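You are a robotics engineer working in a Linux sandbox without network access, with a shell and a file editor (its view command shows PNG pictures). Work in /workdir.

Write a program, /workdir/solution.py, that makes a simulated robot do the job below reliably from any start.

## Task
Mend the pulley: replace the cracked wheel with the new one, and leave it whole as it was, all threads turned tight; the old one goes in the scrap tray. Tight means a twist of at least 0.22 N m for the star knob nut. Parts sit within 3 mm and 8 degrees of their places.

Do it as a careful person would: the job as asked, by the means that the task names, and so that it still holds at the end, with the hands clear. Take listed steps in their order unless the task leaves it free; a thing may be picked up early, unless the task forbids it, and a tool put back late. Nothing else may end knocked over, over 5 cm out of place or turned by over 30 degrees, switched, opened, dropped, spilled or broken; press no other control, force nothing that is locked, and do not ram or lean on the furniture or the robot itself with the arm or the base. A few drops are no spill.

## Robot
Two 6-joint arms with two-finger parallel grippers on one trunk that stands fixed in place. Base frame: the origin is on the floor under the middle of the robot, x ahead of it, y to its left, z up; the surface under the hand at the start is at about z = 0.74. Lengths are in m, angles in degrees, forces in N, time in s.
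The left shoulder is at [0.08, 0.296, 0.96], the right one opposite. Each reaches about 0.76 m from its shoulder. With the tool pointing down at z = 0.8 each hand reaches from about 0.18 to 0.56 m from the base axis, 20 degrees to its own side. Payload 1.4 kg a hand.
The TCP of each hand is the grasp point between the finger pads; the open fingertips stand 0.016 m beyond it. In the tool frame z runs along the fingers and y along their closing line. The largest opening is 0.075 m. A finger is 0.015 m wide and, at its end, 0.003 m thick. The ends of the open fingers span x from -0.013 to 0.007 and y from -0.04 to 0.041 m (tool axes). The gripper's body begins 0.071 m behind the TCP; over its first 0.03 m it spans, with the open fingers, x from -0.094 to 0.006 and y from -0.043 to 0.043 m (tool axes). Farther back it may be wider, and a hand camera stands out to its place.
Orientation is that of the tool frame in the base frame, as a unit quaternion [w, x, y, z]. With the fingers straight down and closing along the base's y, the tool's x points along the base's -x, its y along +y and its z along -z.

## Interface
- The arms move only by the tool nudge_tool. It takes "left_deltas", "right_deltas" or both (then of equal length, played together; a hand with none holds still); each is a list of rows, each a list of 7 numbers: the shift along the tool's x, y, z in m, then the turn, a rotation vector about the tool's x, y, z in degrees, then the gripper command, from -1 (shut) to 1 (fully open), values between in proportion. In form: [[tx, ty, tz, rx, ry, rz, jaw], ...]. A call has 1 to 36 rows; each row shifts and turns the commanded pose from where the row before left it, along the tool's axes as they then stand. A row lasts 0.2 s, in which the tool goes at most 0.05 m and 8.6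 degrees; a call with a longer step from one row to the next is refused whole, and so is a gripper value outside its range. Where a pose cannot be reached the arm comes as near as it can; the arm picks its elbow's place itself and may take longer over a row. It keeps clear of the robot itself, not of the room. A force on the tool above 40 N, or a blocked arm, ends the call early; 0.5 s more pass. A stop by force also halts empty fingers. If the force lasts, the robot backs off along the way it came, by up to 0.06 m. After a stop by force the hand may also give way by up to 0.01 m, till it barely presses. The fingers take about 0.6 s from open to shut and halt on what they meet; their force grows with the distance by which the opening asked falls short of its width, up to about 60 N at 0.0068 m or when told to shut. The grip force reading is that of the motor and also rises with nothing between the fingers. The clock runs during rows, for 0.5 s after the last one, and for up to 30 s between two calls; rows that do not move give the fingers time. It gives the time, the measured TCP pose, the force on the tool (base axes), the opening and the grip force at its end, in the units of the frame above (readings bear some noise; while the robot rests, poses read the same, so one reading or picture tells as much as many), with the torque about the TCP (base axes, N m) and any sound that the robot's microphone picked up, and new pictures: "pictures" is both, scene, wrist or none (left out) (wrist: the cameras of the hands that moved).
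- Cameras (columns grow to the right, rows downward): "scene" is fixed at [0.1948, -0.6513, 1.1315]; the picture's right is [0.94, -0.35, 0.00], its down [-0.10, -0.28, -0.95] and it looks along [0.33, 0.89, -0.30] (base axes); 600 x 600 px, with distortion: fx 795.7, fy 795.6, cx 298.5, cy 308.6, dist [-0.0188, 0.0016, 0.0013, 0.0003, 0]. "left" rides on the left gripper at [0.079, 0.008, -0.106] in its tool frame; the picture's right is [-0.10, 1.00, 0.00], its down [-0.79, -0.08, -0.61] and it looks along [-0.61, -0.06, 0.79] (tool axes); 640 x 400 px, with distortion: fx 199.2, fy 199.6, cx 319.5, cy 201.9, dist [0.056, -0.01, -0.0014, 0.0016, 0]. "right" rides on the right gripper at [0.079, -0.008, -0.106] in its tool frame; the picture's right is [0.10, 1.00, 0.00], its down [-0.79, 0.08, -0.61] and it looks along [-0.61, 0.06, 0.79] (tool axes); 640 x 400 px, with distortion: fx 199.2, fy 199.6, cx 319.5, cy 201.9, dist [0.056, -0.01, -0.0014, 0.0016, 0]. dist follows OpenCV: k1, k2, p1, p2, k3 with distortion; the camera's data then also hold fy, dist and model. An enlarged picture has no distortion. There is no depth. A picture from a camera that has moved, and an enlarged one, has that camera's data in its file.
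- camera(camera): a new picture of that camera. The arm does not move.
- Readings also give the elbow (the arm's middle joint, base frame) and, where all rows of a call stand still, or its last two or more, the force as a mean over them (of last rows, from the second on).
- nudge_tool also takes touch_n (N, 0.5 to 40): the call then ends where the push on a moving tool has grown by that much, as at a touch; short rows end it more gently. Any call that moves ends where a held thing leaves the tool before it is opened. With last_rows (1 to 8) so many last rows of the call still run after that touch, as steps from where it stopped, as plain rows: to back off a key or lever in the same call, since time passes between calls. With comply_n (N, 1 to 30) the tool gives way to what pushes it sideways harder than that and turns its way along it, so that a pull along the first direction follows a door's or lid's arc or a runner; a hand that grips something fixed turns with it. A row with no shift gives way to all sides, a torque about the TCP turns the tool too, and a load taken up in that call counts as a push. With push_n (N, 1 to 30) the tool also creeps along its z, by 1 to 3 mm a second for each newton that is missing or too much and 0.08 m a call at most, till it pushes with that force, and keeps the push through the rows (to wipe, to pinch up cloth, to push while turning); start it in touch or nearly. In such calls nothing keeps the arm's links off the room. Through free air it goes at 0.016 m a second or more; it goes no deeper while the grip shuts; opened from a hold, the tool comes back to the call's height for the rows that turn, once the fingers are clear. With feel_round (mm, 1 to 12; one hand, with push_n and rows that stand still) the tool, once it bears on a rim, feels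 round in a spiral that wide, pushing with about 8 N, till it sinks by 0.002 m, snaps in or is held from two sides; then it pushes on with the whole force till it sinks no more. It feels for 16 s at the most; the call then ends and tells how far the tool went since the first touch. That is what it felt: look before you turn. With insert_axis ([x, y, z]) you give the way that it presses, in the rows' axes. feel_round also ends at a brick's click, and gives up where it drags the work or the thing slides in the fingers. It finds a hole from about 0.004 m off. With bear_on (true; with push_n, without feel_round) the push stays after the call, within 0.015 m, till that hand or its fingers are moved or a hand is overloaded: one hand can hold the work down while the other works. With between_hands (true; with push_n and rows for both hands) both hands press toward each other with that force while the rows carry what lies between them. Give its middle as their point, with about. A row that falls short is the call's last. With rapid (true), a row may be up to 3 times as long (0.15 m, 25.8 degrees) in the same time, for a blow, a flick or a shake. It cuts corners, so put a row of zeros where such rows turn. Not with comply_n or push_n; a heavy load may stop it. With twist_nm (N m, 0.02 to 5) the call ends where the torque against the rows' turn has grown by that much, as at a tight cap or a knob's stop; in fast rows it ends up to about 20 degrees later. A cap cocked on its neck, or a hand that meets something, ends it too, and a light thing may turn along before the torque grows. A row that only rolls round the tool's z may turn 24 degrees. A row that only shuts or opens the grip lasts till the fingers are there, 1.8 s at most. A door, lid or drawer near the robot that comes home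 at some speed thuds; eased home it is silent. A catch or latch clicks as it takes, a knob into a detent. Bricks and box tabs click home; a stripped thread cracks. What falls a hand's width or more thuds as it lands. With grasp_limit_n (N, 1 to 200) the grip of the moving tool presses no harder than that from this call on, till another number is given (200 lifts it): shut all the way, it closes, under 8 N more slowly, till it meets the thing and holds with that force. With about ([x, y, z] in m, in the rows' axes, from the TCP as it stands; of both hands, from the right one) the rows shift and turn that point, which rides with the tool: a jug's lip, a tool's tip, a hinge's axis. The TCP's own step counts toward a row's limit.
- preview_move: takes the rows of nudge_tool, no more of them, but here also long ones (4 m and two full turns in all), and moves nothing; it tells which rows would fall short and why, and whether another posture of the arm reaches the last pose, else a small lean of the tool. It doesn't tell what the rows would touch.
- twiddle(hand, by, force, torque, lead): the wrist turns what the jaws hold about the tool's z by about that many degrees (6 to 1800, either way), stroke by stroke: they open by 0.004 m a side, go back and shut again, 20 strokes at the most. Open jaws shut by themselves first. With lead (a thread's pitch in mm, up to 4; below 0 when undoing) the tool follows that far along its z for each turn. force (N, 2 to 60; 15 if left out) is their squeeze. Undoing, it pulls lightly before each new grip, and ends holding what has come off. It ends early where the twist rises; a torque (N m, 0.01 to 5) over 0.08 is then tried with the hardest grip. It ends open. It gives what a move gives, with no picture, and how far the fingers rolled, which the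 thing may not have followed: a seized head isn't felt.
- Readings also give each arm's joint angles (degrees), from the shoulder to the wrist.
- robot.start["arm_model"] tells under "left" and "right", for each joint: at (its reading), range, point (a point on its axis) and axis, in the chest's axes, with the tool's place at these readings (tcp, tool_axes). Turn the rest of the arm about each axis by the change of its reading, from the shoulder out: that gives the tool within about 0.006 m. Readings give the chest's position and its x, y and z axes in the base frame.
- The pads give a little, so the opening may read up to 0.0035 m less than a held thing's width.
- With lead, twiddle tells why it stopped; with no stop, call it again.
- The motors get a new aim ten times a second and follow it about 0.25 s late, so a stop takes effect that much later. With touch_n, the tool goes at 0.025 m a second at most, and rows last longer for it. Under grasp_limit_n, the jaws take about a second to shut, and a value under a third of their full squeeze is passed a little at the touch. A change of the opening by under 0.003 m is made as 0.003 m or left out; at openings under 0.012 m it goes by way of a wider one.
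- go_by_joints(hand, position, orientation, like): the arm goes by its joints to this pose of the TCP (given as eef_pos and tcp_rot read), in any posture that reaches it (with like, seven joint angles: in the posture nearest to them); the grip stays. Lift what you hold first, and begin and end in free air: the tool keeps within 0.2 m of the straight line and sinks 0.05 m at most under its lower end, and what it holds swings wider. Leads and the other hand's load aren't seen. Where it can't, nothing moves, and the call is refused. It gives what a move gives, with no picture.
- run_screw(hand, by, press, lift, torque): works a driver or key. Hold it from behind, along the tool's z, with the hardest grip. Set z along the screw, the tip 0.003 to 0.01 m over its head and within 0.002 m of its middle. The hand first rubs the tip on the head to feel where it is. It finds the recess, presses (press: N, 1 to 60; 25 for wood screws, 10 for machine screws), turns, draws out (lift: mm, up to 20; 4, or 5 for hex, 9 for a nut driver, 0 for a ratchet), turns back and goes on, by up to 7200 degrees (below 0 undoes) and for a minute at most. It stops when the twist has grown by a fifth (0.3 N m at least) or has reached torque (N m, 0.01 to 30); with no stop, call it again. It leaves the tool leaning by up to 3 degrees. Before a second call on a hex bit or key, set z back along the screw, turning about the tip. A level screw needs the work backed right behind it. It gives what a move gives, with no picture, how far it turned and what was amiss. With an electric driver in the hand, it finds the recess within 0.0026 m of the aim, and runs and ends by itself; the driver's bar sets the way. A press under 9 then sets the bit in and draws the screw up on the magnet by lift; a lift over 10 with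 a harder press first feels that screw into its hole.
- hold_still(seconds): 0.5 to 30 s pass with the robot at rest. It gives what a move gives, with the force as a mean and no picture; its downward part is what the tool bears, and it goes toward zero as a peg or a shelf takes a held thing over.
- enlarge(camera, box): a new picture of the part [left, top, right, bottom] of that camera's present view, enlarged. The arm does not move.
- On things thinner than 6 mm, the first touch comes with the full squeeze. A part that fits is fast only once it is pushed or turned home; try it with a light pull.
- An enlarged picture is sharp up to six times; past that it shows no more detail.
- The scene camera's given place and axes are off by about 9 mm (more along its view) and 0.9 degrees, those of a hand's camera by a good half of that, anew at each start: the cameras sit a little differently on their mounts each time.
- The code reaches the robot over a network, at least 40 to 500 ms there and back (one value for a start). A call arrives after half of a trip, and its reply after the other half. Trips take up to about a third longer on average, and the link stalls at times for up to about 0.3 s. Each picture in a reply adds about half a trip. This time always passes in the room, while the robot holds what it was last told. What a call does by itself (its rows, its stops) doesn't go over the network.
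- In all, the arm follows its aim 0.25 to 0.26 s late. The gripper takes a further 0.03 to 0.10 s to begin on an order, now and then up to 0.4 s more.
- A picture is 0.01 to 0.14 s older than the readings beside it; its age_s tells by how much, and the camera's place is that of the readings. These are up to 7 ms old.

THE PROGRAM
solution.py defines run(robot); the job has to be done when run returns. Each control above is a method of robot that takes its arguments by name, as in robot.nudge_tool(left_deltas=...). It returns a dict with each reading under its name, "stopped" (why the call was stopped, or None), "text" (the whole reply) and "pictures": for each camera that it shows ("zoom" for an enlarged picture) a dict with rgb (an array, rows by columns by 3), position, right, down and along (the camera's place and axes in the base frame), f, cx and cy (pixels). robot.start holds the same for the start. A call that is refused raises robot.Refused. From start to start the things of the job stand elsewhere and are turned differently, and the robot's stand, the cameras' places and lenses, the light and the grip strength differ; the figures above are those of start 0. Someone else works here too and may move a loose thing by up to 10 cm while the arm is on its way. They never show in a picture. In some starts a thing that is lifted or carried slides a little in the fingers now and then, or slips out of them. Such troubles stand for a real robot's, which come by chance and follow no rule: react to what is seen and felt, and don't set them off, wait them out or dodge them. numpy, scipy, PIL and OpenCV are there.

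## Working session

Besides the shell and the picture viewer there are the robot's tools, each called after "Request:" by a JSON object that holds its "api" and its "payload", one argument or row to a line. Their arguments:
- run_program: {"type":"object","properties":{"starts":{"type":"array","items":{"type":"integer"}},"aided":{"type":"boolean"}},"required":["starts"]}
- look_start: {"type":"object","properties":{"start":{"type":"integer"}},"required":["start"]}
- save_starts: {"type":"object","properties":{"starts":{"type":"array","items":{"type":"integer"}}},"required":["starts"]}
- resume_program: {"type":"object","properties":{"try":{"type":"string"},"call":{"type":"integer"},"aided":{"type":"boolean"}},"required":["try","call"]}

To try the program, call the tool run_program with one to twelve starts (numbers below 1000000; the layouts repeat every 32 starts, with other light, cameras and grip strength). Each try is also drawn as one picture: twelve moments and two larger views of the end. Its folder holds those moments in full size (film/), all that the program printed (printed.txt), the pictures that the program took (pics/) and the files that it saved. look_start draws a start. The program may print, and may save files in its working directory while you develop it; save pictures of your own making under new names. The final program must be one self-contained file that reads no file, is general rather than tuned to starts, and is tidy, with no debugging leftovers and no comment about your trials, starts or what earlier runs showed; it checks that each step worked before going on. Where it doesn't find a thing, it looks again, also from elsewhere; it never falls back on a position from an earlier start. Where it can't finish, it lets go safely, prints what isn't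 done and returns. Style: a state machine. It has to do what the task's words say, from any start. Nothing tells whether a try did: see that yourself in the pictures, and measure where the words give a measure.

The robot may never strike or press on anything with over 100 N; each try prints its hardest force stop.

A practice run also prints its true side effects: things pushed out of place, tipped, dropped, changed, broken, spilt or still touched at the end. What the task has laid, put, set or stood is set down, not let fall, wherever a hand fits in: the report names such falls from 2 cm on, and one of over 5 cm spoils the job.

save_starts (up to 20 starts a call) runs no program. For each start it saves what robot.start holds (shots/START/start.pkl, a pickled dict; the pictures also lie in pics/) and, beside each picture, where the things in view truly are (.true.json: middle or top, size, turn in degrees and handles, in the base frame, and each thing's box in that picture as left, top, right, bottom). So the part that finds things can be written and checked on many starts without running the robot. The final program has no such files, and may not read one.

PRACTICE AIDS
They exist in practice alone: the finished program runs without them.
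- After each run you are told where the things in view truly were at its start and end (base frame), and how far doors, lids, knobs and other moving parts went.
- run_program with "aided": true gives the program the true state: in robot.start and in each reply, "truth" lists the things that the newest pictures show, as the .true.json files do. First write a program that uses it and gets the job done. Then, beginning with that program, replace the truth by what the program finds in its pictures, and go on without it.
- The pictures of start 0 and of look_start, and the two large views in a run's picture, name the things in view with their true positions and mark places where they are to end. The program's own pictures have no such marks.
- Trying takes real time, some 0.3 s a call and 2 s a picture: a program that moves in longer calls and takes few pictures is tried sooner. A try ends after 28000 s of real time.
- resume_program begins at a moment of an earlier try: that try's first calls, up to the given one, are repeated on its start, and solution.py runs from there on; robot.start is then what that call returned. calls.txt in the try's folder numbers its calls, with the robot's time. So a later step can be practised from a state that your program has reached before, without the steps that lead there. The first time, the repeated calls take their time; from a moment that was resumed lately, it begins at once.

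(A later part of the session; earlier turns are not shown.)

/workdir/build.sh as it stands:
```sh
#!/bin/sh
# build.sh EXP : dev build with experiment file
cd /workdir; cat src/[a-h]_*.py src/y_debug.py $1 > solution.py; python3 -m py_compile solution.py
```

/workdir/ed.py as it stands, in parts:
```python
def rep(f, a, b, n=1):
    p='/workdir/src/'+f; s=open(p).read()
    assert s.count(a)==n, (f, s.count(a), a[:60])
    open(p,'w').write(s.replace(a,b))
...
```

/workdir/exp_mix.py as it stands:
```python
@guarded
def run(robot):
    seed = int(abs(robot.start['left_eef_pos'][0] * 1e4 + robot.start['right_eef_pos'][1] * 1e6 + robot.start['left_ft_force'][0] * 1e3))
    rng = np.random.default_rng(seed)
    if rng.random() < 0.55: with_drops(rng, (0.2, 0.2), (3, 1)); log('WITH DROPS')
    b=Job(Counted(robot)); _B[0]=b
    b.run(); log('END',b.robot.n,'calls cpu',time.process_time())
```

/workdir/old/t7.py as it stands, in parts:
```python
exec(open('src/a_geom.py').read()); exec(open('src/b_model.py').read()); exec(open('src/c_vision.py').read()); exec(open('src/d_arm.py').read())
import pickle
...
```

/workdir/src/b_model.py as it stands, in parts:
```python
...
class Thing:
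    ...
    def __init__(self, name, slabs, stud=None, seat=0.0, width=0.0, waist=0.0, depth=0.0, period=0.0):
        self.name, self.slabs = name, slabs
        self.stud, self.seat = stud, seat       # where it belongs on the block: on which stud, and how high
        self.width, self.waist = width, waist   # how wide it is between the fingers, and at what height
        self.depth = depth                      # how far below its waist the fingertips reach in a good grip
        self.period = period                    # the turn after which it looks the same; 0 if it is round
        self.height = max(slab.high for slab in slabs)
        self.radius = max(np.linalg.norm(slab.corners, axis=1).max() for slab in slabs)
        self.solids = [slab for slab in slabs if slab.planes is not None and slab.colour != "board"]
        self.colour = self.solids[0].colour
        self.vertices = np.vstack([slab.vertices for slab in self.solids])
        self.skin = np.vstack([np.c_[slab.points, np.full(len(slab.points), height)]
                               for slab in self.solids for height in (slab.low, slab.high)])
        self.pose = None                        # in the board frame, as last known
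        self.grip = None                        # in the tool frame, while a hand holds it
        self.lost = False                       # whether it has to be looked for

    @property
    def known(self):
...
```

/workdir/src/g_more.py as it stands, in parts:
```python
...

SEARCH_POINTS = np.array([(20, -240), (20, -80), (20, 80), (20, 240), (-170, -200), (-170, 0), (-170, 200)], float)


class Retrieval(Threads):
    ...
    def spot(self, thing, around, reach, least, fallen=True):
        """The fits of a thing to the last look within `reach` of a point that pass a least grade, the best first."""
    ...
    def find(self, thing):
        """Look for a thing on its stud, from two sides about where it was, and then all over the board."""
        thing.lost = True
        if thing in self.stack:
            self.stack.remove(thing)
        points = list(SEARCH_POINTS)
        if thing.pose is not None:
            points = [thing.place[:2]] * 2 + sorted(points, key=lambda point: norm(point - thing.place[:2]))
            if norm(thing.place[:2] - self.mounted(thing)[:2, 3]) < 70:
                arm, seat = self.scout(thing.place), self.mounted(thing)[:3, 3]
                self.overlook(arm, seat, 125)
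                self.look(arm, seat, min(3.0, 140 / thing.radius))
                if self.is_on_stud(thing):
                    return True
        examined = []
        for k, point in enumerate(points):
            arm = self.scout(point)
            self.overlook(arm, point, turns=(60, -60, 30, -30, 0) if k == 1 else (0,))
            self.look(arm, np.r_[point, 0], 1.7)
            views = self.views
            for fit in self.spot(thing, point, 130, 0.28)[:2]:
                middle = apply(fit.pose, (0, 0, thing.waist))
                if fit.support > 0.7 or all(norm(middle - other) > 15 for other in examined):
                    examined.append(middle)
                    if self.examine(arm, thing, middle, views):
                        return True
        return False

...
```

```bash
cd /workdir; cat src/c_vision.py
```

```text
# ----------------------------------------------------------------------------------------------
# Vision: shapes are fitted to the edges in pictures
# ----------------------------------------------------------------------------------------------

# How log(red, green, blue) differs between the inside of an edge and its outside.
CONTRAST = {"red": (1, -1, 0), "board": (1, -1, 0), "wood": (0.4, 1, -0.9), "black": (-1, 0, 0), "white": (0, 0, 1),
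            "olive": (0, 0, 0), "yellow": (0, 1, -1), "brass": (0, 0, 0), "steel": (0, 0, 0),
            "bore": (-0.3, -0.3, -0.3), "crease": (0.3, 0.3, 0.3)}
# The least and the most of log(green), log(red / green) and log(blue / green) that a colour shows.
TINTS = {"red": ((0, 0.55, -9), (9, 9, 9)), "black": ((0, -0.3, -0.7), (4.55, 0.35, 9)),
         "white": ((4.6, -0.1, -0.24), (9, 0.16, 9)), "steel": ((3.9, -0.1, -0.34), (9, 0.32, 9)),
         "olive": ((3.6, 0, -9), (9, 0.42, -0.36)), "brass": ((3.6, 0, -9), (9, 0.55, -0.42)),
         "yellow": ((0, 0, -9), (9, 0.55, -0.7))}


class View:
    def __init__(self, picture):
        self.rgb = picture["rgb"]
        self.size = np.array(self.rgb.shape[1::-1])
        self.focal = np.array([picture["f"], picture.get("fy", picture["f"])], float)
        self.centre = np.array([picture["cx"], picture["cy"]], float)
        self.distortion = np.array(picture.get("dist", np.zeros(5)), float)
        axes = np.c_[picture["right"], picture["down"], picture["along"]]
        self.told = pose(np.array(picture["position"]) * 1000, Rotation.from_matrix(axes).as_matrix())
        self.image = cv2.GaussianBlur(self.rgb.astype(np.float32), (0, 0), 0.7)
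        self.camera = self.tool = self.gap = None       # in the board frame, once the picture has been fitted
        self.unclaimed = None                           # during a search: where no known thing explains an edge

    def project(self, points):
        x, y = np.moveaxis(points[..., :2] / np.maximum(points[..., 2:], 1.0), -1, 0)
        k1, k2, p1, p2 = self.distortion[:4]
        r2 = np.minimum(x * x + y * y, 4.5)
        gain = 1 + k1 * r2 + k2 * r2 * r2
        return np.stack([x * gain + 2 * p1 * x * y + p2 * (r2 + 2 * x * x),
                         y * gain + p1 * (r2 + 2 * y * y) + 2 * p2 * x * y], -1) * self.focal + self.centre

    def rays(self, pixels):
        rays = np.c_[(pixels - self.centre) / self.focal, np.ones(len(pixels))] * 100
        for _ in range(6):
            rays[:, :2] += 80 * (pixels - self.project(rays)) / self.focal
        return unit(rays)

    def shows(self, points, pixels):
        return (points[..., 2] > 25) & (pixels > 3).all(-1) & (pixels < self.size - 4).all(-1)

    def colours(self, pixels, image=None):
        pixels = np.clip(pixels, -1e4, 1e4).astype(np.float32)
        return cv2.remap(self.image if image is None else image, pixels[..., 0], pixels[..., 1], cv2.INTER_LINEAR,
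                         borderMode=cv2.BORDER_REPLICATE)


class Edges:
    """Model edge points: places, directions, outward ways and the colour contrast expected across them."""

    def __init__(self, at, along, out, contrast):
        self.at, self.along, self.out, self.contrast = at, along, out, contrast


def unhidden(points, eye, solids, own=None):
    """Which points `eye` can see past the solids, given as (pose, planes, margin, slab)."""
    free = np.ones(len(points), bool)
    for T, planes, margin, slab in solids:
        if slab is own and own is not None or not free.any():
            continue
        back = inverse(T)
        free[free] = ~hidden(planes, apply(back, eye), apply(back, points[free]), margin)
    return free


def visible_edges(placed, eye, solids):
    """The edges of the (pose, slab) pairs in `placed` that `eye` can see."""
    found = [(np.zeros((0, 3)),) * 4]
    for T, slab in placed:
        if not slab.seen:
            continue
        at, along, out, rim = slab.edges(apply(inverse(T), eye))
        keep = at[:, 2] > {"wood": 1.2, "board": -1.0}.get(slab.colour, -np.inf)
        if slab.colour == "black":      # a black top may glint brighter than what lies behind it
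            rim = rim & (at[:, 2] < slab.high - 1.2)
        at, along, out = apply(T, at), along @ T[:3, :3].T, out @ T[:3, :3].T
        keep[keep] = unhidden(at[keep], eye, solids, slab)
        crease = CONTRAST["crease" if slab.colour in ("wood", "board", "red", "white") else "steel"]
        contrast = np.where((rim | slab.hole)[:, None], CONTRAST[slab.colour], crease)
        found.append((at[keep], along[keep], out[keep], contrast[keep]))
    return Edges(*(np.concatenate(part) for part in zip(*found)))


def edge_candidates(view, camera, edges, origin, spread):
    """For each edge point the likeliest picture edges across it.

    Gives how each point's pixel offset grows as the model moves about `origin`, the candidates' offsets and
    scores, the offsets' prior spread and the precision that can be had; None if the search would be too wide.
    """
    back = inverse(camera)
    local = apply(back, edges.at)
    pixels = view.project(local)
    inside = view.shows(local, pixels)
    if inside.sum() < 4:
        return None
    local, pixels = local[inside], pixels[inside]
    slopes = np.stack([(view.project(local + 0.1 * back[:3, k]) - pixels) / 0.1 for k in range(3)], -1)
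    tangent = unit(np.einsum("nij,nj->ni", slopes, edges.along[inside]))
    normal = np.c_[tangent[:, 1], -tangent[:, 0]]
    normal *= np.where(np.einsum("ni,nij,nj->n", normal, slopes, edges.out[inside]) < 0, -1, 1)[:, None]
    pull = np.einsum("ni,nij->nj", normal, slopes)
    rows = np.c_[pull, np.radians(np.cross(edges.at[inside] - origin, pull))]
    doubt = np.sqrt(np.einsum("ni,ij,nj->n", rows, spread, rows))
    precision = np.hypot(0.45, 0.15 * np.linalg.norm(pull, axis=1))
    reach = int(np.percentile(2.5 * doubt + 3 * precision, 90)) + 2
    if reach > 45 and view.focal[0] > 300 and not view.distortion.any():
        return None
    steps = np.arange(-min(reach, 45) - 2, min(reach, 45) + 3)
    line = pixels[:, None] + steps[None, :, None] * normal[:, None]
    profile = sum(view.colours(line + side * tangent[:, None]) for side in (-1.5, 0.0, 1.5)) / 3
    change = np.linalg.norm(profile[:, 2:] - profile[:, :-2], axis=2) / 2
    before, here, after = change[:, :-2], change[:, 1:-1], change[:, 2:]
    strength = here * np.sqrt(100 / (profile[:, 2:-2].mean(2) + 15))
    logs = np.log(profile + 10)
    agree = np.einsum("nlc,nc->nl", logs[:, :-4] - logs[:, 4:], edges.contrast[inside])
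    scores = (here > before) & (here >= after) & (strength > 2.5)
    scores = scores * np.minimum(strength / 9, 1) * np.clip(0.75 + 12 * agree, 0.08, 1)
    if view.unclaimed is not None:
        scores = scores * view.colours(line[:, 2:-2], view.unclaimed)
    offsets = steps[2:-2] + 0.5 * (before - after) / np.minimum(before - 2 * here + after, -1e-6)
    likely = scores * np.exp(-0.25 * steps[2:-2] ** 2 / (doubt ** 2 + 4 * precision ** 2)[:, None])
    best = np.argsort(-likely, axis=1)[:, :4]
    return rows, np.take_along_axis(offsets, best, 1), np.take_along_axis(scores, best, 1), doubt, precision


class Fit:
    """A fitted pose, its covariance, the share of edge points that were met, their number, and how well they were met."""

    def __init__(self, T, spread, support=0.0, count=0, grade=0.0):
        self.pose, self.spread, self.support, self.count, self.grade = T, spread, support, count, grade


def fit_pose(shots, prior, spread, sign=1, rounds=3):
    """Fit one pose to pictures. `shots(T)` lists (view, camera pose, edges) if the pose is T.

    `sign` is 1 where the edges move with the pose and -1 where the camera does.
    """
    T, search, weight = prior, spread, np.linalg.inv(spread)
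    result = Fit(prior, spread)
    for done in range(rounds):
        found = [edge_candidates(view, camera, edges, T[:3, 3], search) for view, camera, edges in shots(T)]
        found = [part for part in found if part is not None]
        if not found:
            return result
        rows, offsets, scores, doubt, precision = (np.concatenate(part) for part in zip(*found))
        rows = sign * rows
        pulled = difference(prior, T)

        def settle(step, blurs):
            for blur in blurs:
                width = np.hypot(precision, blur * doubt)
                miss = offsets - (rows @ step)[:, None]
                odds = scores * np.exp(-0.5 * (miss / width[:, None]) ** 2)
                share = odds / (odds.sum(1, keepdims=True) + 0.15) / (6 * width[:, None] ** 2)
                normal = rows.T @ (rows * share.sum(1)[:, None]) + weight
                step = np.linalg.solve(normal, rows.T @ (share * offsets).sum(1) + weight @ pulled)
            merit = np.log(odds.sum(1) + 0.15).sum() / 6 - 0.5 * (step - pulled) @ weight @ (step - pulled)
            return merit, step, normal

        starts = [np.zeros(6)]
        if done == 0 and np.median(doubt / precision) > 2:
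            values, ways = np.linalg.eigh(search)
            starts += list(np.random.default_rng(0).normal(size=(24, 6)) * np.sqrt(np.abs(values)) @ ways.T)
        _, step, normal = max((settle(start, (0.7, 0.5, 0.35, 0.25, 0.18, 0.12, 0.06, 0.0, 0.0)) for start in starts),
                              key=lambda outcome: outcome[0])
        miss = np.abs(offsets - (rows @ step)[:, None]) / precision[:, None]
        T = moved(T, step)
        result = Fit(T, np.linalg.inv(normal), float(((scores * (miss < 2)).max(1) > 0.25).mean()), len(rows),
                     float((scores * np.exp(-miss ** 2 / 8)).max(1).mean()))
        search = 0.08 * search + 2 * result.spread
    return result


def spread_of(shift, rise, tilt, spin):
    return np.diag(np.square([shift, shift, rise, tilt, tilt, spin], dtype=float))


def held_fixed(spread, way):
    """The spread with next to no freedom left along one way."""
    free = np.eye(6) - 0.99 * np.outer(way, way)
    return free @ spread @ free


def fit_fingers(shots, nominal):
    """The tool's pose in its camera's frame, from (view, opening) pairs that show the bare fingers."""
    start, best = nominal, None
    for view, gap in shots:
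        def one(T, view=view, gap=gap):
            return [(view, np.eye(4), finger_edges(T, gap))]
        trial = fit_pose(one, nominal, spread_of(5, 5, 0.5, 0.5), rounds=4)
        if best is None or trial.support > best:
            start, best = trial.pose, trial.support
    prior = pose(start[:3, 3], nominal[:3, :3])
    return fit_pose(lambda T: [(view, np.eye(4), finger_edges(T, gap)) for view, gap in shots],
                    prior, spread_of(2, 2, 0.4, 0.4), rounds=4)


def finger_edges(T, gap):
    at, along, out = finger_outline(gap, inverse(T)[:3, 3])
    return Edges(apply(T, at), along @ T[:3, :3].T, out @ T[:3, :3].T, np.tile(CONTRAST["black"], (len(at), 1)))


def tinted(colours, name):
    """Which colours could be the named one."""
    red, green, blue = np.moveaxis(np.log(colours + 8), -1, 0)
    tints, (least, most) = np.stack([green, red - green, blue - green], -1), TINTS[name]
    return ((tints > least) & (tints < most)).all(-1)


def red_patches(view, camera, height):
    """The middles of red patches that have about the block's size if they lie at `height`, the nearest first."""
    red = view.image[..., 0] - view.image[..., 1:].max(2) > 0.33 * (view.image[..., 0] + 15)
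    count, labels = cv2.connectedComponents(cv2.morphologyEx(red.astype(np.uint8), cv2.MORPH_CLOSE, np.ones((9, 9))))
    patches = []
    for label in range(1, count):
        rows, columns = np.nonzero(labels == label)
        if len(rows) < 150:
            continue
        rays = view.rays(np.c_[columns, rows].astype(float)) @ camera[:3, :3].T
        if rays[:, 2].max() > -0.15:
            continue
        points = camera[:2, 3] + rays[:, :2] * ((height - camera[2, 3]) / rays[:, 2:])
        middle, sides, _ = cv2.minAreaRect(points.astype(np.float32))
        if 90 < max(sides) < 240 and 30 < min(sides) < 140 and norm(middle) < 750:
            patches.append(np.array(middle))
    return sorted(patches, key=lambda middle: norm(middle - camera[:2, 3]))


def unclaimed_part(view, explained, horizon):
    """A mask of the picture without the `explained` model edges and all that lies beyond x = `horizon`."""
    columns, rows = np.meshgrid(*(np.arange(1.5, size, 4) for size in view.size))
    rays = view.rays(np.c_[columns.ravel(), rows.ravel()]) @ view.camera[:3, :3].T
    near = rays[:, 0] * view.camera[2, 3] < (horizon - view.camera[0, 3]) * -rays[:, 2]
    mask = cv2.resize((near & (rays[:, 2] < -0.2)).reshape(rows.shape).astype(np.float32), view.rgb.shape[1::-1])
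    ends = apply(inverse(view.camera), explained.at[:, None] + explained.along[:, None] * [[-3.5], [3.5]])
    pixels = view.project(ends)
    cv2.polylines(mask, np.round(pixels[view.shows(ends, pixels).all(1)]).astype(np.int32), False, 0.0, 2)
    return mask


def edge_field(view, blur, colour):
    """Which way the picture's unclaimed edges run, as doubled angles. Those beside the named colour count more."""
    logs = np.log(view.image + 20)
    gx, gy = (cv2.Sobel(logs, cv2.CV_32F, k, 1 - k) / 8 for k in (1, 0))
    xx, xy, yy = (gx * gx).sum(2), (gx * gy).sum(2), (gy * gy).sum(2)
    beside = cv2.dilate(tinted(view.image, colour).astype(np.float32), np.ones((7, 7)))
    weight = view.unclaimed * (0.4 + 0.6 * beside) / (xx + yy + 0.025 ** 2)
    field = cv2.GaussianBlur(np.dstack([(xx - yy) * weight, 2 * xy * weight]), (0, 0), blur)
    field[[0, -1]] = field[:, [0, -1]] = 0
    return field


def match_scores(view, field, edges, shifts):
    """How well the edges, moved by each of the shifts, run along those of the picture."""
    every = max(1, len(edges.at) // 40) if len(shifts) > 700 else 1
    back = inverse(view.camera)
    local = (apply(back, edges.at[::every]) + (shifts @ back[:3, :3].T)[:, None]).astype(np.float32)
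    along = (edges.along[::every] @ back[:3, :3].T).astype(np.float32)
    x, y = (along[:, k] - local[..., k] * along[:, 2] / local[..., 2] for k in (0, 1))
    found = view.colours(view.project(local), field)
    return ((found[..., 0] * (y * y - x * x) - found[..., 1] * 2 * x * y) / (x * x + y * y + 1e-6)).mean(1)
```

```bash
cd /workdir; cat src/d_arm.py
```

```text
# ----------------------------------------------------------------------------------------------
# An arm: its kinematics, where its tool truly is, and its moves
# ----------------------------------------------------------------------------------------------

FINGERS_DOWN = np.diag([-1.0, 1.0, -1.0])
FULL_OPENING = 75.0
SLACK = 0.13            # the play of a joint either way, in degrees
PRESSING = 4.0          # an upward force on the tool that friction alone does not explain, in newtons


class Trouble(Exception):
    """A step did not work."""


def attitude(heading, tilt):
    """The tool's axes with the pads upright and the fingers tilted forward, toward `heading`."""
    return turn([0, 0, heading]) @ turn([0, -tilt, 0]) @ FINGERS_DOWN


def pad_point(length):
    """The point between the middles of the pads that lies this far up the fingers, in the tool frame."""
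    return np.array([-1.2 - 0.38 * length, 0.0, 16.0 - 0.92 * length])


def reaching(point, depth, heading, tilt):
    """The tool's pose with `point` between the middles of the pads and the fingertips `depth` below it."""
    R = attitude(heading, tilt)
    length = (depth - 4.7 * abs(math.sin(math.radians(tilt)))) / math.cos(math.radians(tilt - 22.5))
    return pose(point - R @ pad_point(length), R)


def swung(tool, axis, angle, rise=0.0):
    """The tool's pose after a turn about the upright line through `axis`."""
    return upright(np.r_[axis[:2], rise], angle) @ pose(np.r_[-axis[:2], 0]) @ tool


def heading_of(tool):
    return math.degrees(math.atan2(-tool[0, 1], tool[1, 1]))


def tilt_of(tool):
    return math.degrees(math.atan2(-tool[2, 0], -tool[2, 2]))


class Chain:
    """The kinematics of one arm in the base frame."""

    JOINTS = [0, 1, 3, 4, 5, 6]

    def __init__(self, model, chest):
        self.rest = np.array(model["at"], float)[self.JOINTS]
        self.limits = np.array(model["range"], float)[self.JOINTS]
        self.points = apply(chest, np.array(model["point"])[self.JOINTS] * 1000)
        self.axes = unit(np.array(model["axis"])[self.JOINTS]) @ chest[:3, :3].T
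        self.tool = chest @ pose(np.array(model["tcp"]) * 1000,
                                 Rotation.from_matrix(np.array(model["tool_axes"]).T).as_matrix())

    def forward(self, angles):
        """The tool's pose, its Jacobian, and the joints' places."""
        T, points, axes = np.eye(4), [], []
        for point, axis, R in zip(self.points, self.axes, turn(self.axes * (angles - self.rest)[:, None])):
            points.append(apply(T, point))
            axes.append(T[:3, :3] @ axis)
            T = T @ pose(point - R @ point, R)
        tool, points, axes = T @ self.tool, np.array(points), np.array(axes)
        return tool, np.r_[np.radians(np.cross(axes, tool[:3, 3] - points)).T, axes.T], points

    def solve(self, tool):
        """Joint angles for a tool pose with the elbow up, or None."""
        away = tool[:3, 3] - self.points[0]
        swing = math.degrees(math.atan2(away[1], away[0]))
        angles = np.array([swing * self.axes[0, 2], 40, 80, 35, 90, 0])
        angles[5] = wrap(heading_of(tool) - swing) * -self.axes[0, 2]
        scale = np.array([1, 1, 1, 4, 4, 4.0])
        for _ in range(25):
            here, jacobian, _ = self.forward(angles)
            miss, jacobian = difference(tool, here) * scale, jacobian * scale[:, None]
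            if norm(miss) < 0.2:
                return angles
            step = np.linalg.solve(jacobian.T @ jacobian + 0.02 * np.eye(6), jacobian.T @ miss)
            angles = np.clip(angles + step * min(1.0, 25 / np.abs(step).max()), *self.limits.T)
        return None

    def ease(self, tool):
        """How many degrees the pose leaves to the joints' ends and to a stretched elbow; below 0 out of reach."""
        angles = self.solve(tool)
        if angles is None:
            return -1.0
        return float(min((angles - self.limits[:, 0]).min(), (self.limits[:, 1] - angles).min(), (angles[2] - 25) / 2))


class Arm:
    """Moves one arm by true poses in the board frame.

    The readings miss the true pose by joint offsets, sag and play. A Kalman filter learns these from the
    hand's camera; its last six states hold what the others leave unexplained around the present posture.
    """

    DOUBTS = ([0.5, 0.5, 0.5, 2.5, 2.5, 2.5] + [1.5] * 3 + [25, 25, 6] + [0.7] * 3 + [0.6] * 3
              + [0.06, 0.1, 0.8, 0.8] + [0.04] * 6 + [0.7] * 3 + [0.15] * 3)

    def __init__(self, robot, side):
        start = robot.start
        self.robot, self.side = robot, side
        self.chain = Chain(start["arm_model"][side],
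                           pose(np.array(start["chest position"]) * 1000, np.array(start["chest axes"], float).T))
        self.play = np.zeros(6)
        self.reading = self.angles = None
        self.start_over(np.eye(4))
        self.take(start)
        self.aim = self.reading.copy()
        self.unloaded = np.zeros(6)     # the strain when the tool was last brought to a pose in free air
        self.jaw = FULL_OPENING
        self.mount = inverse(View(start["pictures"][side]).told) @ self.reading      # the tool seen from its camera
        self.load = None
        self.parked = False

    def start_over(self, board, wrist=(0, 0)):
        """Forget all that was learnt. `board` is a first guess at the board frame in the base frame."""
        self.board = board
        self.state = np.zeros(len(self.DOUBTS))
        self.state[3:5], self.state[-12] = wrist, -SLACK
        self.covariance = np.diag(np.square(self.DOUBTS))

    def take(self, reply):
        w, x, y, z = reply[self.side + "_tcp_rot"]
        reading = pose(np.array(reply[self.side + "_eef_pos"]) * 1000, Rotation.from_quat([x, y, z, w]).as_matrix())
        angles = np.array(reply[self.side + "_joint angles"], float)[Chain.JOINTS]
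        if self.reading is not None:
            step = difference(reading, self.reading)
            change = angles - self.angles
            if np.abs(change).max() < 3:
                change = np.linalg.lstsq(self.chain.forward(angles)[1], step, rcond=1e-3)[0]
            self.play = np.clip(self.play + change / SLACK, -1, 1)
            self.unsettle(min(1.0, 0.12 + norm(step[:3]) / 120 + norm(step[3:]) / 50))
        self.reading, self.angles = reading, angles
        self.gap = reply[self.side + "_finger_gap"] * 1000
        self.force = np.array(reply[self.side + "_ft_force"], float)
        self.torque = np.array(reply[self.side + "_ft_torque"], float)
        self.fresh = reply.get("pictures", {}).get(self.side)       # the picture taken since the last move
        self.reply = reply

    def unsettle(self, share):
        """Forget this share of what is known about the local error."""
        keep = math.sqrt(max(0.0, 1 - share))
        self.state[-6:] *= keep
        self.covariance[-6:] *= keep
        self.covariance[:, -6:] *= keep
        self.covariance[-6:, -6:] += np.diag(np.square(self.DOUBTS[-6:])) * share * max(1.0, share) * 2

    def causes(self, angles):
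        """How each state of the filter moves the tool at these joint angles."""
        tool, jacobian, joints = self.chain.forward(angles)
        masses = [(1, 14, joints[1:3].mean(0)), (2, 10, joints[2:4].mean(0)), (3, 8, joints[4]),
                  (4, 10, joints[5] + 40 * tool[:3, 2])]
        moments = [sum(np.cross(at - joints[k], -weight * UP) @ jacobian[3:, k]
                       for first, weight, at in masses if first >= k) / 1000 for k in range(1, 5)]
        moments = np.array(moments) - [12, 6.3, 0.9, 0]
        return np.c_[jacobian, np.r_[np.zeros((3, 3)), jacobian[3:, 3:]], np.eye(6)[:, :3],
                     np.kron(np.eye(2), tool[:3, :3]), jacobian[:, 1:5] * moments, jacobian * self.play, np.eye(6)]

    @property
    def tool(self):
        return inverse(self.board) @ moved(self.reading, self.causes(self.angles) @ self.state)

    @property
    def camera(self):
        return self.tool @ inverse(self.mount)

    def spread(self):
        causes, axes = self.causes(self.angles), np.kron(np.eye(2), self.board[:3, :3].T)
        return axes @ causes @ self.covariance @ causes.T @ axes.T

    def learn(self, fit):
        """Take in a tool pose that was fitted to pictures with this filter's prediction as its prior."""
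        causes = np.kron(np.eye(2), self.board[:3, :3].T) @ self.causes(self.angles)
        before = causes @ self.covariance @ causes.T
        gain = self.covariance @ causes.T @ np.linalg.inv(before)
        self.state = self.state + gain @ difference(fit.pose, self.tool)
        self.covariance = self.covariance - gain @ (before - fit.spread) @ gain.T
        self.board = shifted(self.board, -self.state[9:12])
        self.state[9:12] = 0

    def as_read(self, tool):
        """What the readings will say when the tool truly has this pose."""
        true = self.board @ tool
        angles = self.chain.solve(moved(true, -self.causes(self.angles) @ self.state))
        return moved(true, -self.causes(self.angles if angles is None else angles) @ self.state)

    def ease(self, tool):
        return self.chain.ease(moved(self.board @ tool, -self.causes(self.angles) @ self.state))

    def rows_to(self, aim, stride, swing, least=1):
        """Rows that take the aim straight to a new one."""
        step = difference(aim, self.aim)
        count = max(least, math.ceil(norm(step[:3]) / stride), math.ceil(norm(step[3:]) / swing))
        rows = []
        for _ in range(count):
            back = self.aim[:3, :3].T
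            rows.append([*(back @ step[:3] / count / 1000).tolist(), *(back @ step[3:] / count).tolist(),
                         float(np.clip(2 * self.jaw / FULL_OPENING - 1, -1, 1))])
            self.aim = moved(self.aim, step / count)
        return rows

    def run(self, rows, picture=False, **options):
        """Play rows and let the arm settle. Gives why they were stopped, or None; a lost load is Trouble."""
        rows = rows + self.rows_to(self.aim, 1.0, 1.0, least=3)
        for first in range(0, len(rows), 36):
            shot = picture and first + 36 >= len(rows)
            reply = self.robot.nudge_tool(**{self.side + "_deltas": rows[first:first + 36]},
                                          pictures="wrist" if shot else "none", **options)
            self.take(reply)
            stopped = reply["stopped"]
            if stopped:
                self.aim = self.reading.copy()
                break
            if "out of reach" in reply["text"]:
                stopped = "out of reach"
                self.draw_back()
                break
        if self.load is not None:
            self.load.pose = self.tool @ self.load.grip
            if self.gap < self.load.width - 8:
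                thing, self.load = self.load, None
                thing.grip, thing.lost = None, True
                self.set_jaw(self.gap + 12)
                raise Trouble("the %s slipped out of the fingers" % thing.name)
        return stopped

    def draw_back(self):
        """Rows that fell short leave the aim unknown; give the arm a new one a little nearer to its shoulder."""
        inward = unit(np.r_[(self.chain.points[0] - self.reading[:3, 3])[:2], 0])
        self.aim = shifted(self.reading, 4 * inward + 4 * UP)
        x, y, z, w = Rotation.from_matrix(self.aim[:3, :3]).as_quat().tolist()
        self.take(self.robot.go_by_joints(hand=self.side, position=(self.aim[:3, 3] / 1000).tolist(),
                                          orientation=[w, x, y, z], like=np.insert(self.angles, 2, 0).tolist()))

    @property
    def strain(self):
        """How far the aim lies from the tool, which friction, weight and contact hold back."""
        return difference(self.aim, self.reading)

    def travel(self, tools, stride=16.0, swing=7.0, **options):
        """Go through true poses in free air."""
        offset = self.strain * 0.4
        offset[2] = np.clip(self.strain[2], 0, 12)
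        aims = [moved(self.as_read(tool), offset) for tool in tools]
        return self.run([row for aim in aims for row in self.rows_to(aim, stride, swing)], **options)

    def follow(self, tools, stride=8.0, swing=8.2, **options):
        """Go through true poses, of which the first is meant to be the present one."""
        offset = difference(self.aim, self.as_read(tools[0]))
        aims = [moved(self.as_read(tool), offset) for tool in tools[1:]]
        return self.run([row for aim in aims for row in self.rows_to(aim, stride, swing)], **options)

    def shift(self, step, stride=6.0, swing=4.0, least=1, **options):
        """Move the aim by a step given in the board's axes."""
        step = np.kron(np.eye(2), self.board[:3, :3]) @ step
        return self.run(self.rows_to(moved(self.aim, step), stride, swing, least), **options)

    def correction(self, tool):
        """A step toward a pose. Small misses are partly chance, so they are not made up in full."""
        miss = difference(tool, self.tool)
        miss[:2] *= 0.7 if norm(miss[:2]) < 2.5 else 0.9
        miss[3:] *= 0.8
        return miss

    def gently(self, step):
        """Make a step, but push sideways on nothing harder than a few millimetres of strain do."""
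        push = ((self.strain - self.unloaded)[:3] @ self.board[:3, :3] + step[:3])[:2]
        step[:2] -= push * max(0.0, 1 - 5.0 / max(norm(push), 1e-6))
        return self.shift(step, stride=4)

    def home_in(self, tool, aside=1.0, below=1.0, above=1.0, tries=8):
        """Nudge the tool until it is no farther beside, below and above a pose than this."""
        for _ in range(tries):
            miss, step = difference(tool, self.tool), self.correction(tool)
            level = -above < miss[2] < below
            if level and norm(miss[:2]) < aside and norm(miss[3:]) < 1.0:
                break
            if level or (miss[2] < 0 and self.force[2] > PRESSING):
                step[2] = 0
            if norm(self.strain[:2] + step[:2]) > 20 + norm(step[:2]) or self.shift(step):
                break
        self.unloaded = self.strain

    def creep_down(self, tool):
        """Come down to a pose in small steps, and only while straight over it."""
        for _ in range(14):
            miss, step = difference(tool, self.tool), self.correction(tool)
            centred = norm(miss[:2]) < 0.8 + 0.25 * max(0.0, -miss[2])
            if centred and miss[2] > -1.0 or miss[2] > 1.5 or self.force[2] > PRESSING:
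                break
            step[2] = -2.5 if centred else 0.0
            self.gently(step)

    def rise_to(self, height, **options):
        """Go straight up until the tool is at least at this height."""
        over = self.tool
        for _ in range(6):
            short = height - self.tool[2, 3]
            if short <= 0:
                return True
            step = self.correction(over)
            step[2] = short + 2 + max(0.0, -self.strain[2])
            if self.strain[2] > 22 or self.shift(step, stride=8.0, **options):
                break
        return self.tool[2, 3] >= height

    def set_jaw(self, opening, **options):
        self.jaw = float(np.clip(opening, 0, FULL_OPENING))
        return self.run([], **options)

    def snapshot(self):
        self.fresh = self.fresh or self.robot.camera(camera=self.side)["pictures"][self.side]
        return View(self.fresh)

    def enlarged(self, view, point, times):
        """An enlarged view about a point given in the camera's frame."""
        half = view.size / times / 2
        middle = np.clip(view.project(np.asarray(point, float)), half, view.size - half)
        box = [int(v) for v in np.r_[middle - half, middle + half]]
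        return View(self.robot.enlarge(camera=self.side, box=box)["pictures"]["zoom"])
```

```bash
cd /workdir; cat > /tmp/e.py <<'EOF'
from ed import *
rep('src/b_model.py','''        self.lost = False                       # whether it has to be looked for
''','''        self.lost = False                       # whether it has to be looked for
        self.misses = 0                         # how many searches for it have failed
''')
rep('src/g_more.py','''(-170, 200)], float)
''','''(-170, 200)], float)
SEARCH_TURNS = [(0,), (60, -60, 30, -30, 0), (-60, -30, 0), (30, 0), (-30, 0)]
''')
rep('src/g_more.py','''        """Look for a thing on its stud, from two sides about where it was, and then all over the board."""
''','''        """Look for a thing on its stud, from two sides about where it was, and then all over the board.

        After a search that failed, the next one looks from other sides.
        """
''')
rep('src/g_more.py','''turns=(60, -60, 30, -30, 0) if k == 1 else (0,))''','''turns=SEARCH_TURNS[(2 * thing.misses + (k == 1)) % len(SEARCH_TURNS)])''')
rep('src/g_more.py','''self.spot(thing, point, 130, 0.28)[:2]''','''self.spot(thing, point, 130, 0.24 if k < 2 else 0.28)[:2]''')
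rep('src/g_more.py','''                        return True
        return False

    def find_lost''','''                        return True
        thing.misses += 1
        return False

    def find_lost''')
EOF
PYTHONPATH=. python3 /tmp/e.py; grep -n "self.find(" src/*.py; ./build.sh exp_mix.py; cp -r src src_v5
```

```text
src/g_more.py:194:                self.find(thing)
src/h_job.py:69:                self.find(thing)
Traceback (most recent call last):
  File "/tmp/e.py", line 2, in <module>
    rep('src/b_model.py','''        self.lost = False                       # whether it has to be looked for
    ~~~^^^^^^^^^^^^^^^^^^^^^^^^^^^^^^^^^^^^^^^^^^^^^^^^^^^^^^^^^^^^^^^^^^^^^^^^^^^^^^^^^^^^^^^^^^^^^^^^^^^^^^
    ''','''        self.lost = False                       # whether it has to be looked for
    ^^^^^^^^^^^^^^^^^^^^^^^^^^^^^^^^^^^^^^^^^^^^^^^^^^^^^^^^^^^^^^^^^^^^^^^^^^^^^^^^^^^^^^^^
            self.misses = 0                         # how many searches for it have failed
            ^^^^^^^^^^^^^^^^^^^^^^^^^^^^^^^^^^^^^^^^^^^^^^^^^^^^^^^^^^^^^^^^^^^^^^^^^^^^^^
    ''')
    ^^^^
  File "/workdir/ed.py", line 2, in rep
    p='/workdir/src/'+f; s=open(p).read()
                           ~~~~^^^
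FileNotFoundError: [Errno 2] No such file or directory: '/workdir/src/src/b_model.py'
```

```bash
cd /workdir; sed -i "s#rep('src/#rep('#" /tmp/e.py; PYTHONPATH=. python3 /tmp/e.py; diff -r src src_v5; rm -r src_v5; cp -r src src_v5; ./build.sh exp_mix.py; cat off.py; cat lg.sh lg2.sh tr.sh; nproc; df -h /workdir | tail -1
```

```text
diff -r src/b_model.py src_v5/b_model.py
92d91
<         self.misses = 0                         # how many searches for it have failed
diff -r src/g_more.py src_v5/g_more.py
8d7
< SEARCH_TURNS = [(0,), (60, -60, 30, -30, 0), (-60, -30, 0), (30, 0), (-30, 0)]
164,167c163
<         """Look for a thing on its stud, from two sides about where it was, and then all over the board.
< 
<         After a search that failed, the next one looks from other sides.
<         """
---
>         """Look for a thing on its stud, from two sides about where it was, and then all over the board."""
183c179
<             self.overlook(arm, point, turns=SEARCH_TURNS[(2 * thing.misses + (k == 1)) % len(SEARCH_TURNS)])
---
>             self.overlook(arm, point, turns=(60, -60, 30, -30, 0) if k == 1 else (0,))
186c182
<             for fit in self.spot(thing, point, 130, 0.24 if k < 2 else 0.28)[:2]:
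---
>             for fit in self.spot(thing, point, 130, 0.28)[:2]:
192d187
<         thing.misses += 1
import glob,os,sys
os.makedirs('/tmp/off',exist_ok=True); 
for f in sorted(glob.glob('/workdir/src/[a-h]_*.py')): exec(compile(open(f).read(),f,'exec'))
os.chdir('/tmp/off'); exec(compile(open('/workdir/src/y_debug.py').read(),'y_debug','exec'))
log=print
def ov(b,arm,out='/tmp/m.png',things=None,k=1):
    overlay(b,arm,'x',things,k); os.replace('o%03d_x.png'%_N[0],out)
def close(b,arm,th,T=None,size=600,view=-1):
    """overlay crop about a thing"""
    if T is not None:
        th.pose=T
        if th.grip is not None: th.grip=inverse(arm.tool)@T
    v=b.views[view];cam=v.camera
    c=v.project(apply(inverse(cam),th.middle));d=norm(th.middle-cam[:3,3]);half=v.focal[0]*th.radius*1.25/d
    k=size/2/half
    M=np.array([[k,0,size/2-k*c[0]],[0,k,size/2-k*c[1]]])
    im=cv2.warpAffine(np.ascontiguousarray((255*(v.rgb/255.)**0.6).astype(np.uint8)[:,:,::-1]),M,(size,size),flags=cv2.INTER_CUBIC)
    sol=b.solids(v.tool,v.gap,skip=[th])+[(th.pose,s.planes,0.3,s) for s in th.solids]
    e=visible_edges([(th.pose,s) for s in th.slabs],cam[:3,3],sol)
    for u in v.project(apply(inverse(cam),e.at)): cv2.circle(im,tuple(int(x) for x in np.round(M@np.r_[u,1])),2,(0,0,255),-1)
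    return im
def big(b,arm,view,k=2,things=None,gamma=0.7):
    v=b.views[view];cam=v.camera
    im=cv2.resize((255*(v.rgb/255.)**gamma).astype(np.uint8),None,fx=k,fy=k,interpolation=cv2.INTER_CUBIC)[:,:,::-1].copy()
    for t in things or [t for t in b.things if t.pose is not None]:
        e=visible_edges([(t.pose,s) for s in t.slabs],cam[:3,3],b.solids(v.tool,v.gap))
        loc=apply(inverse(cam),e.at);px=v.project(loc)
        for u in px[v.shows(loc,px)]: cv2.circle(im,tuple(int(x) for x in np.round((u+.5)*k-.5)),1,(0,255,0) if t is b.board else (255,255,0),-1)
    return im
#!/bin/sh
# lg.sh RUN : tidy log
cut -c1-160 /workdir/runs/$1/log.txt | grep -v -e "   gap" -e '^  File' -e '^    [a-z~^]' -e "~~^" -e '^Traceback' -e '^<run_path' -e '^$' -e 'STATE weak'
#!/bin/sh
./lg.sh $1 | grep -v -e STATE -e candidate -e '   down' | sed 's/  */ /g; s/\[ /[/g' | cut -c1-130
#!/bin/sh
for d in /workdir/runs/$1_*; do echo "${d##*_}: $(grep -h -e DROP -e '^!!TROUBLE' -e '!! call' $d/log.txt | sed 's/stopped in row//; s/the held thing left.*/REAL/' | cut -c1-90 | tr '\n' '|' | sed 's/!!TROUBLE//g; s/   */ /g; s/slipped out of the fingers/SLIP/g; s/is not where it should be/GONE/g; s/ the / /g' | cut -c1-600)"; done
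2
/dev/vda        252G  7.2G   74G   9% /
```

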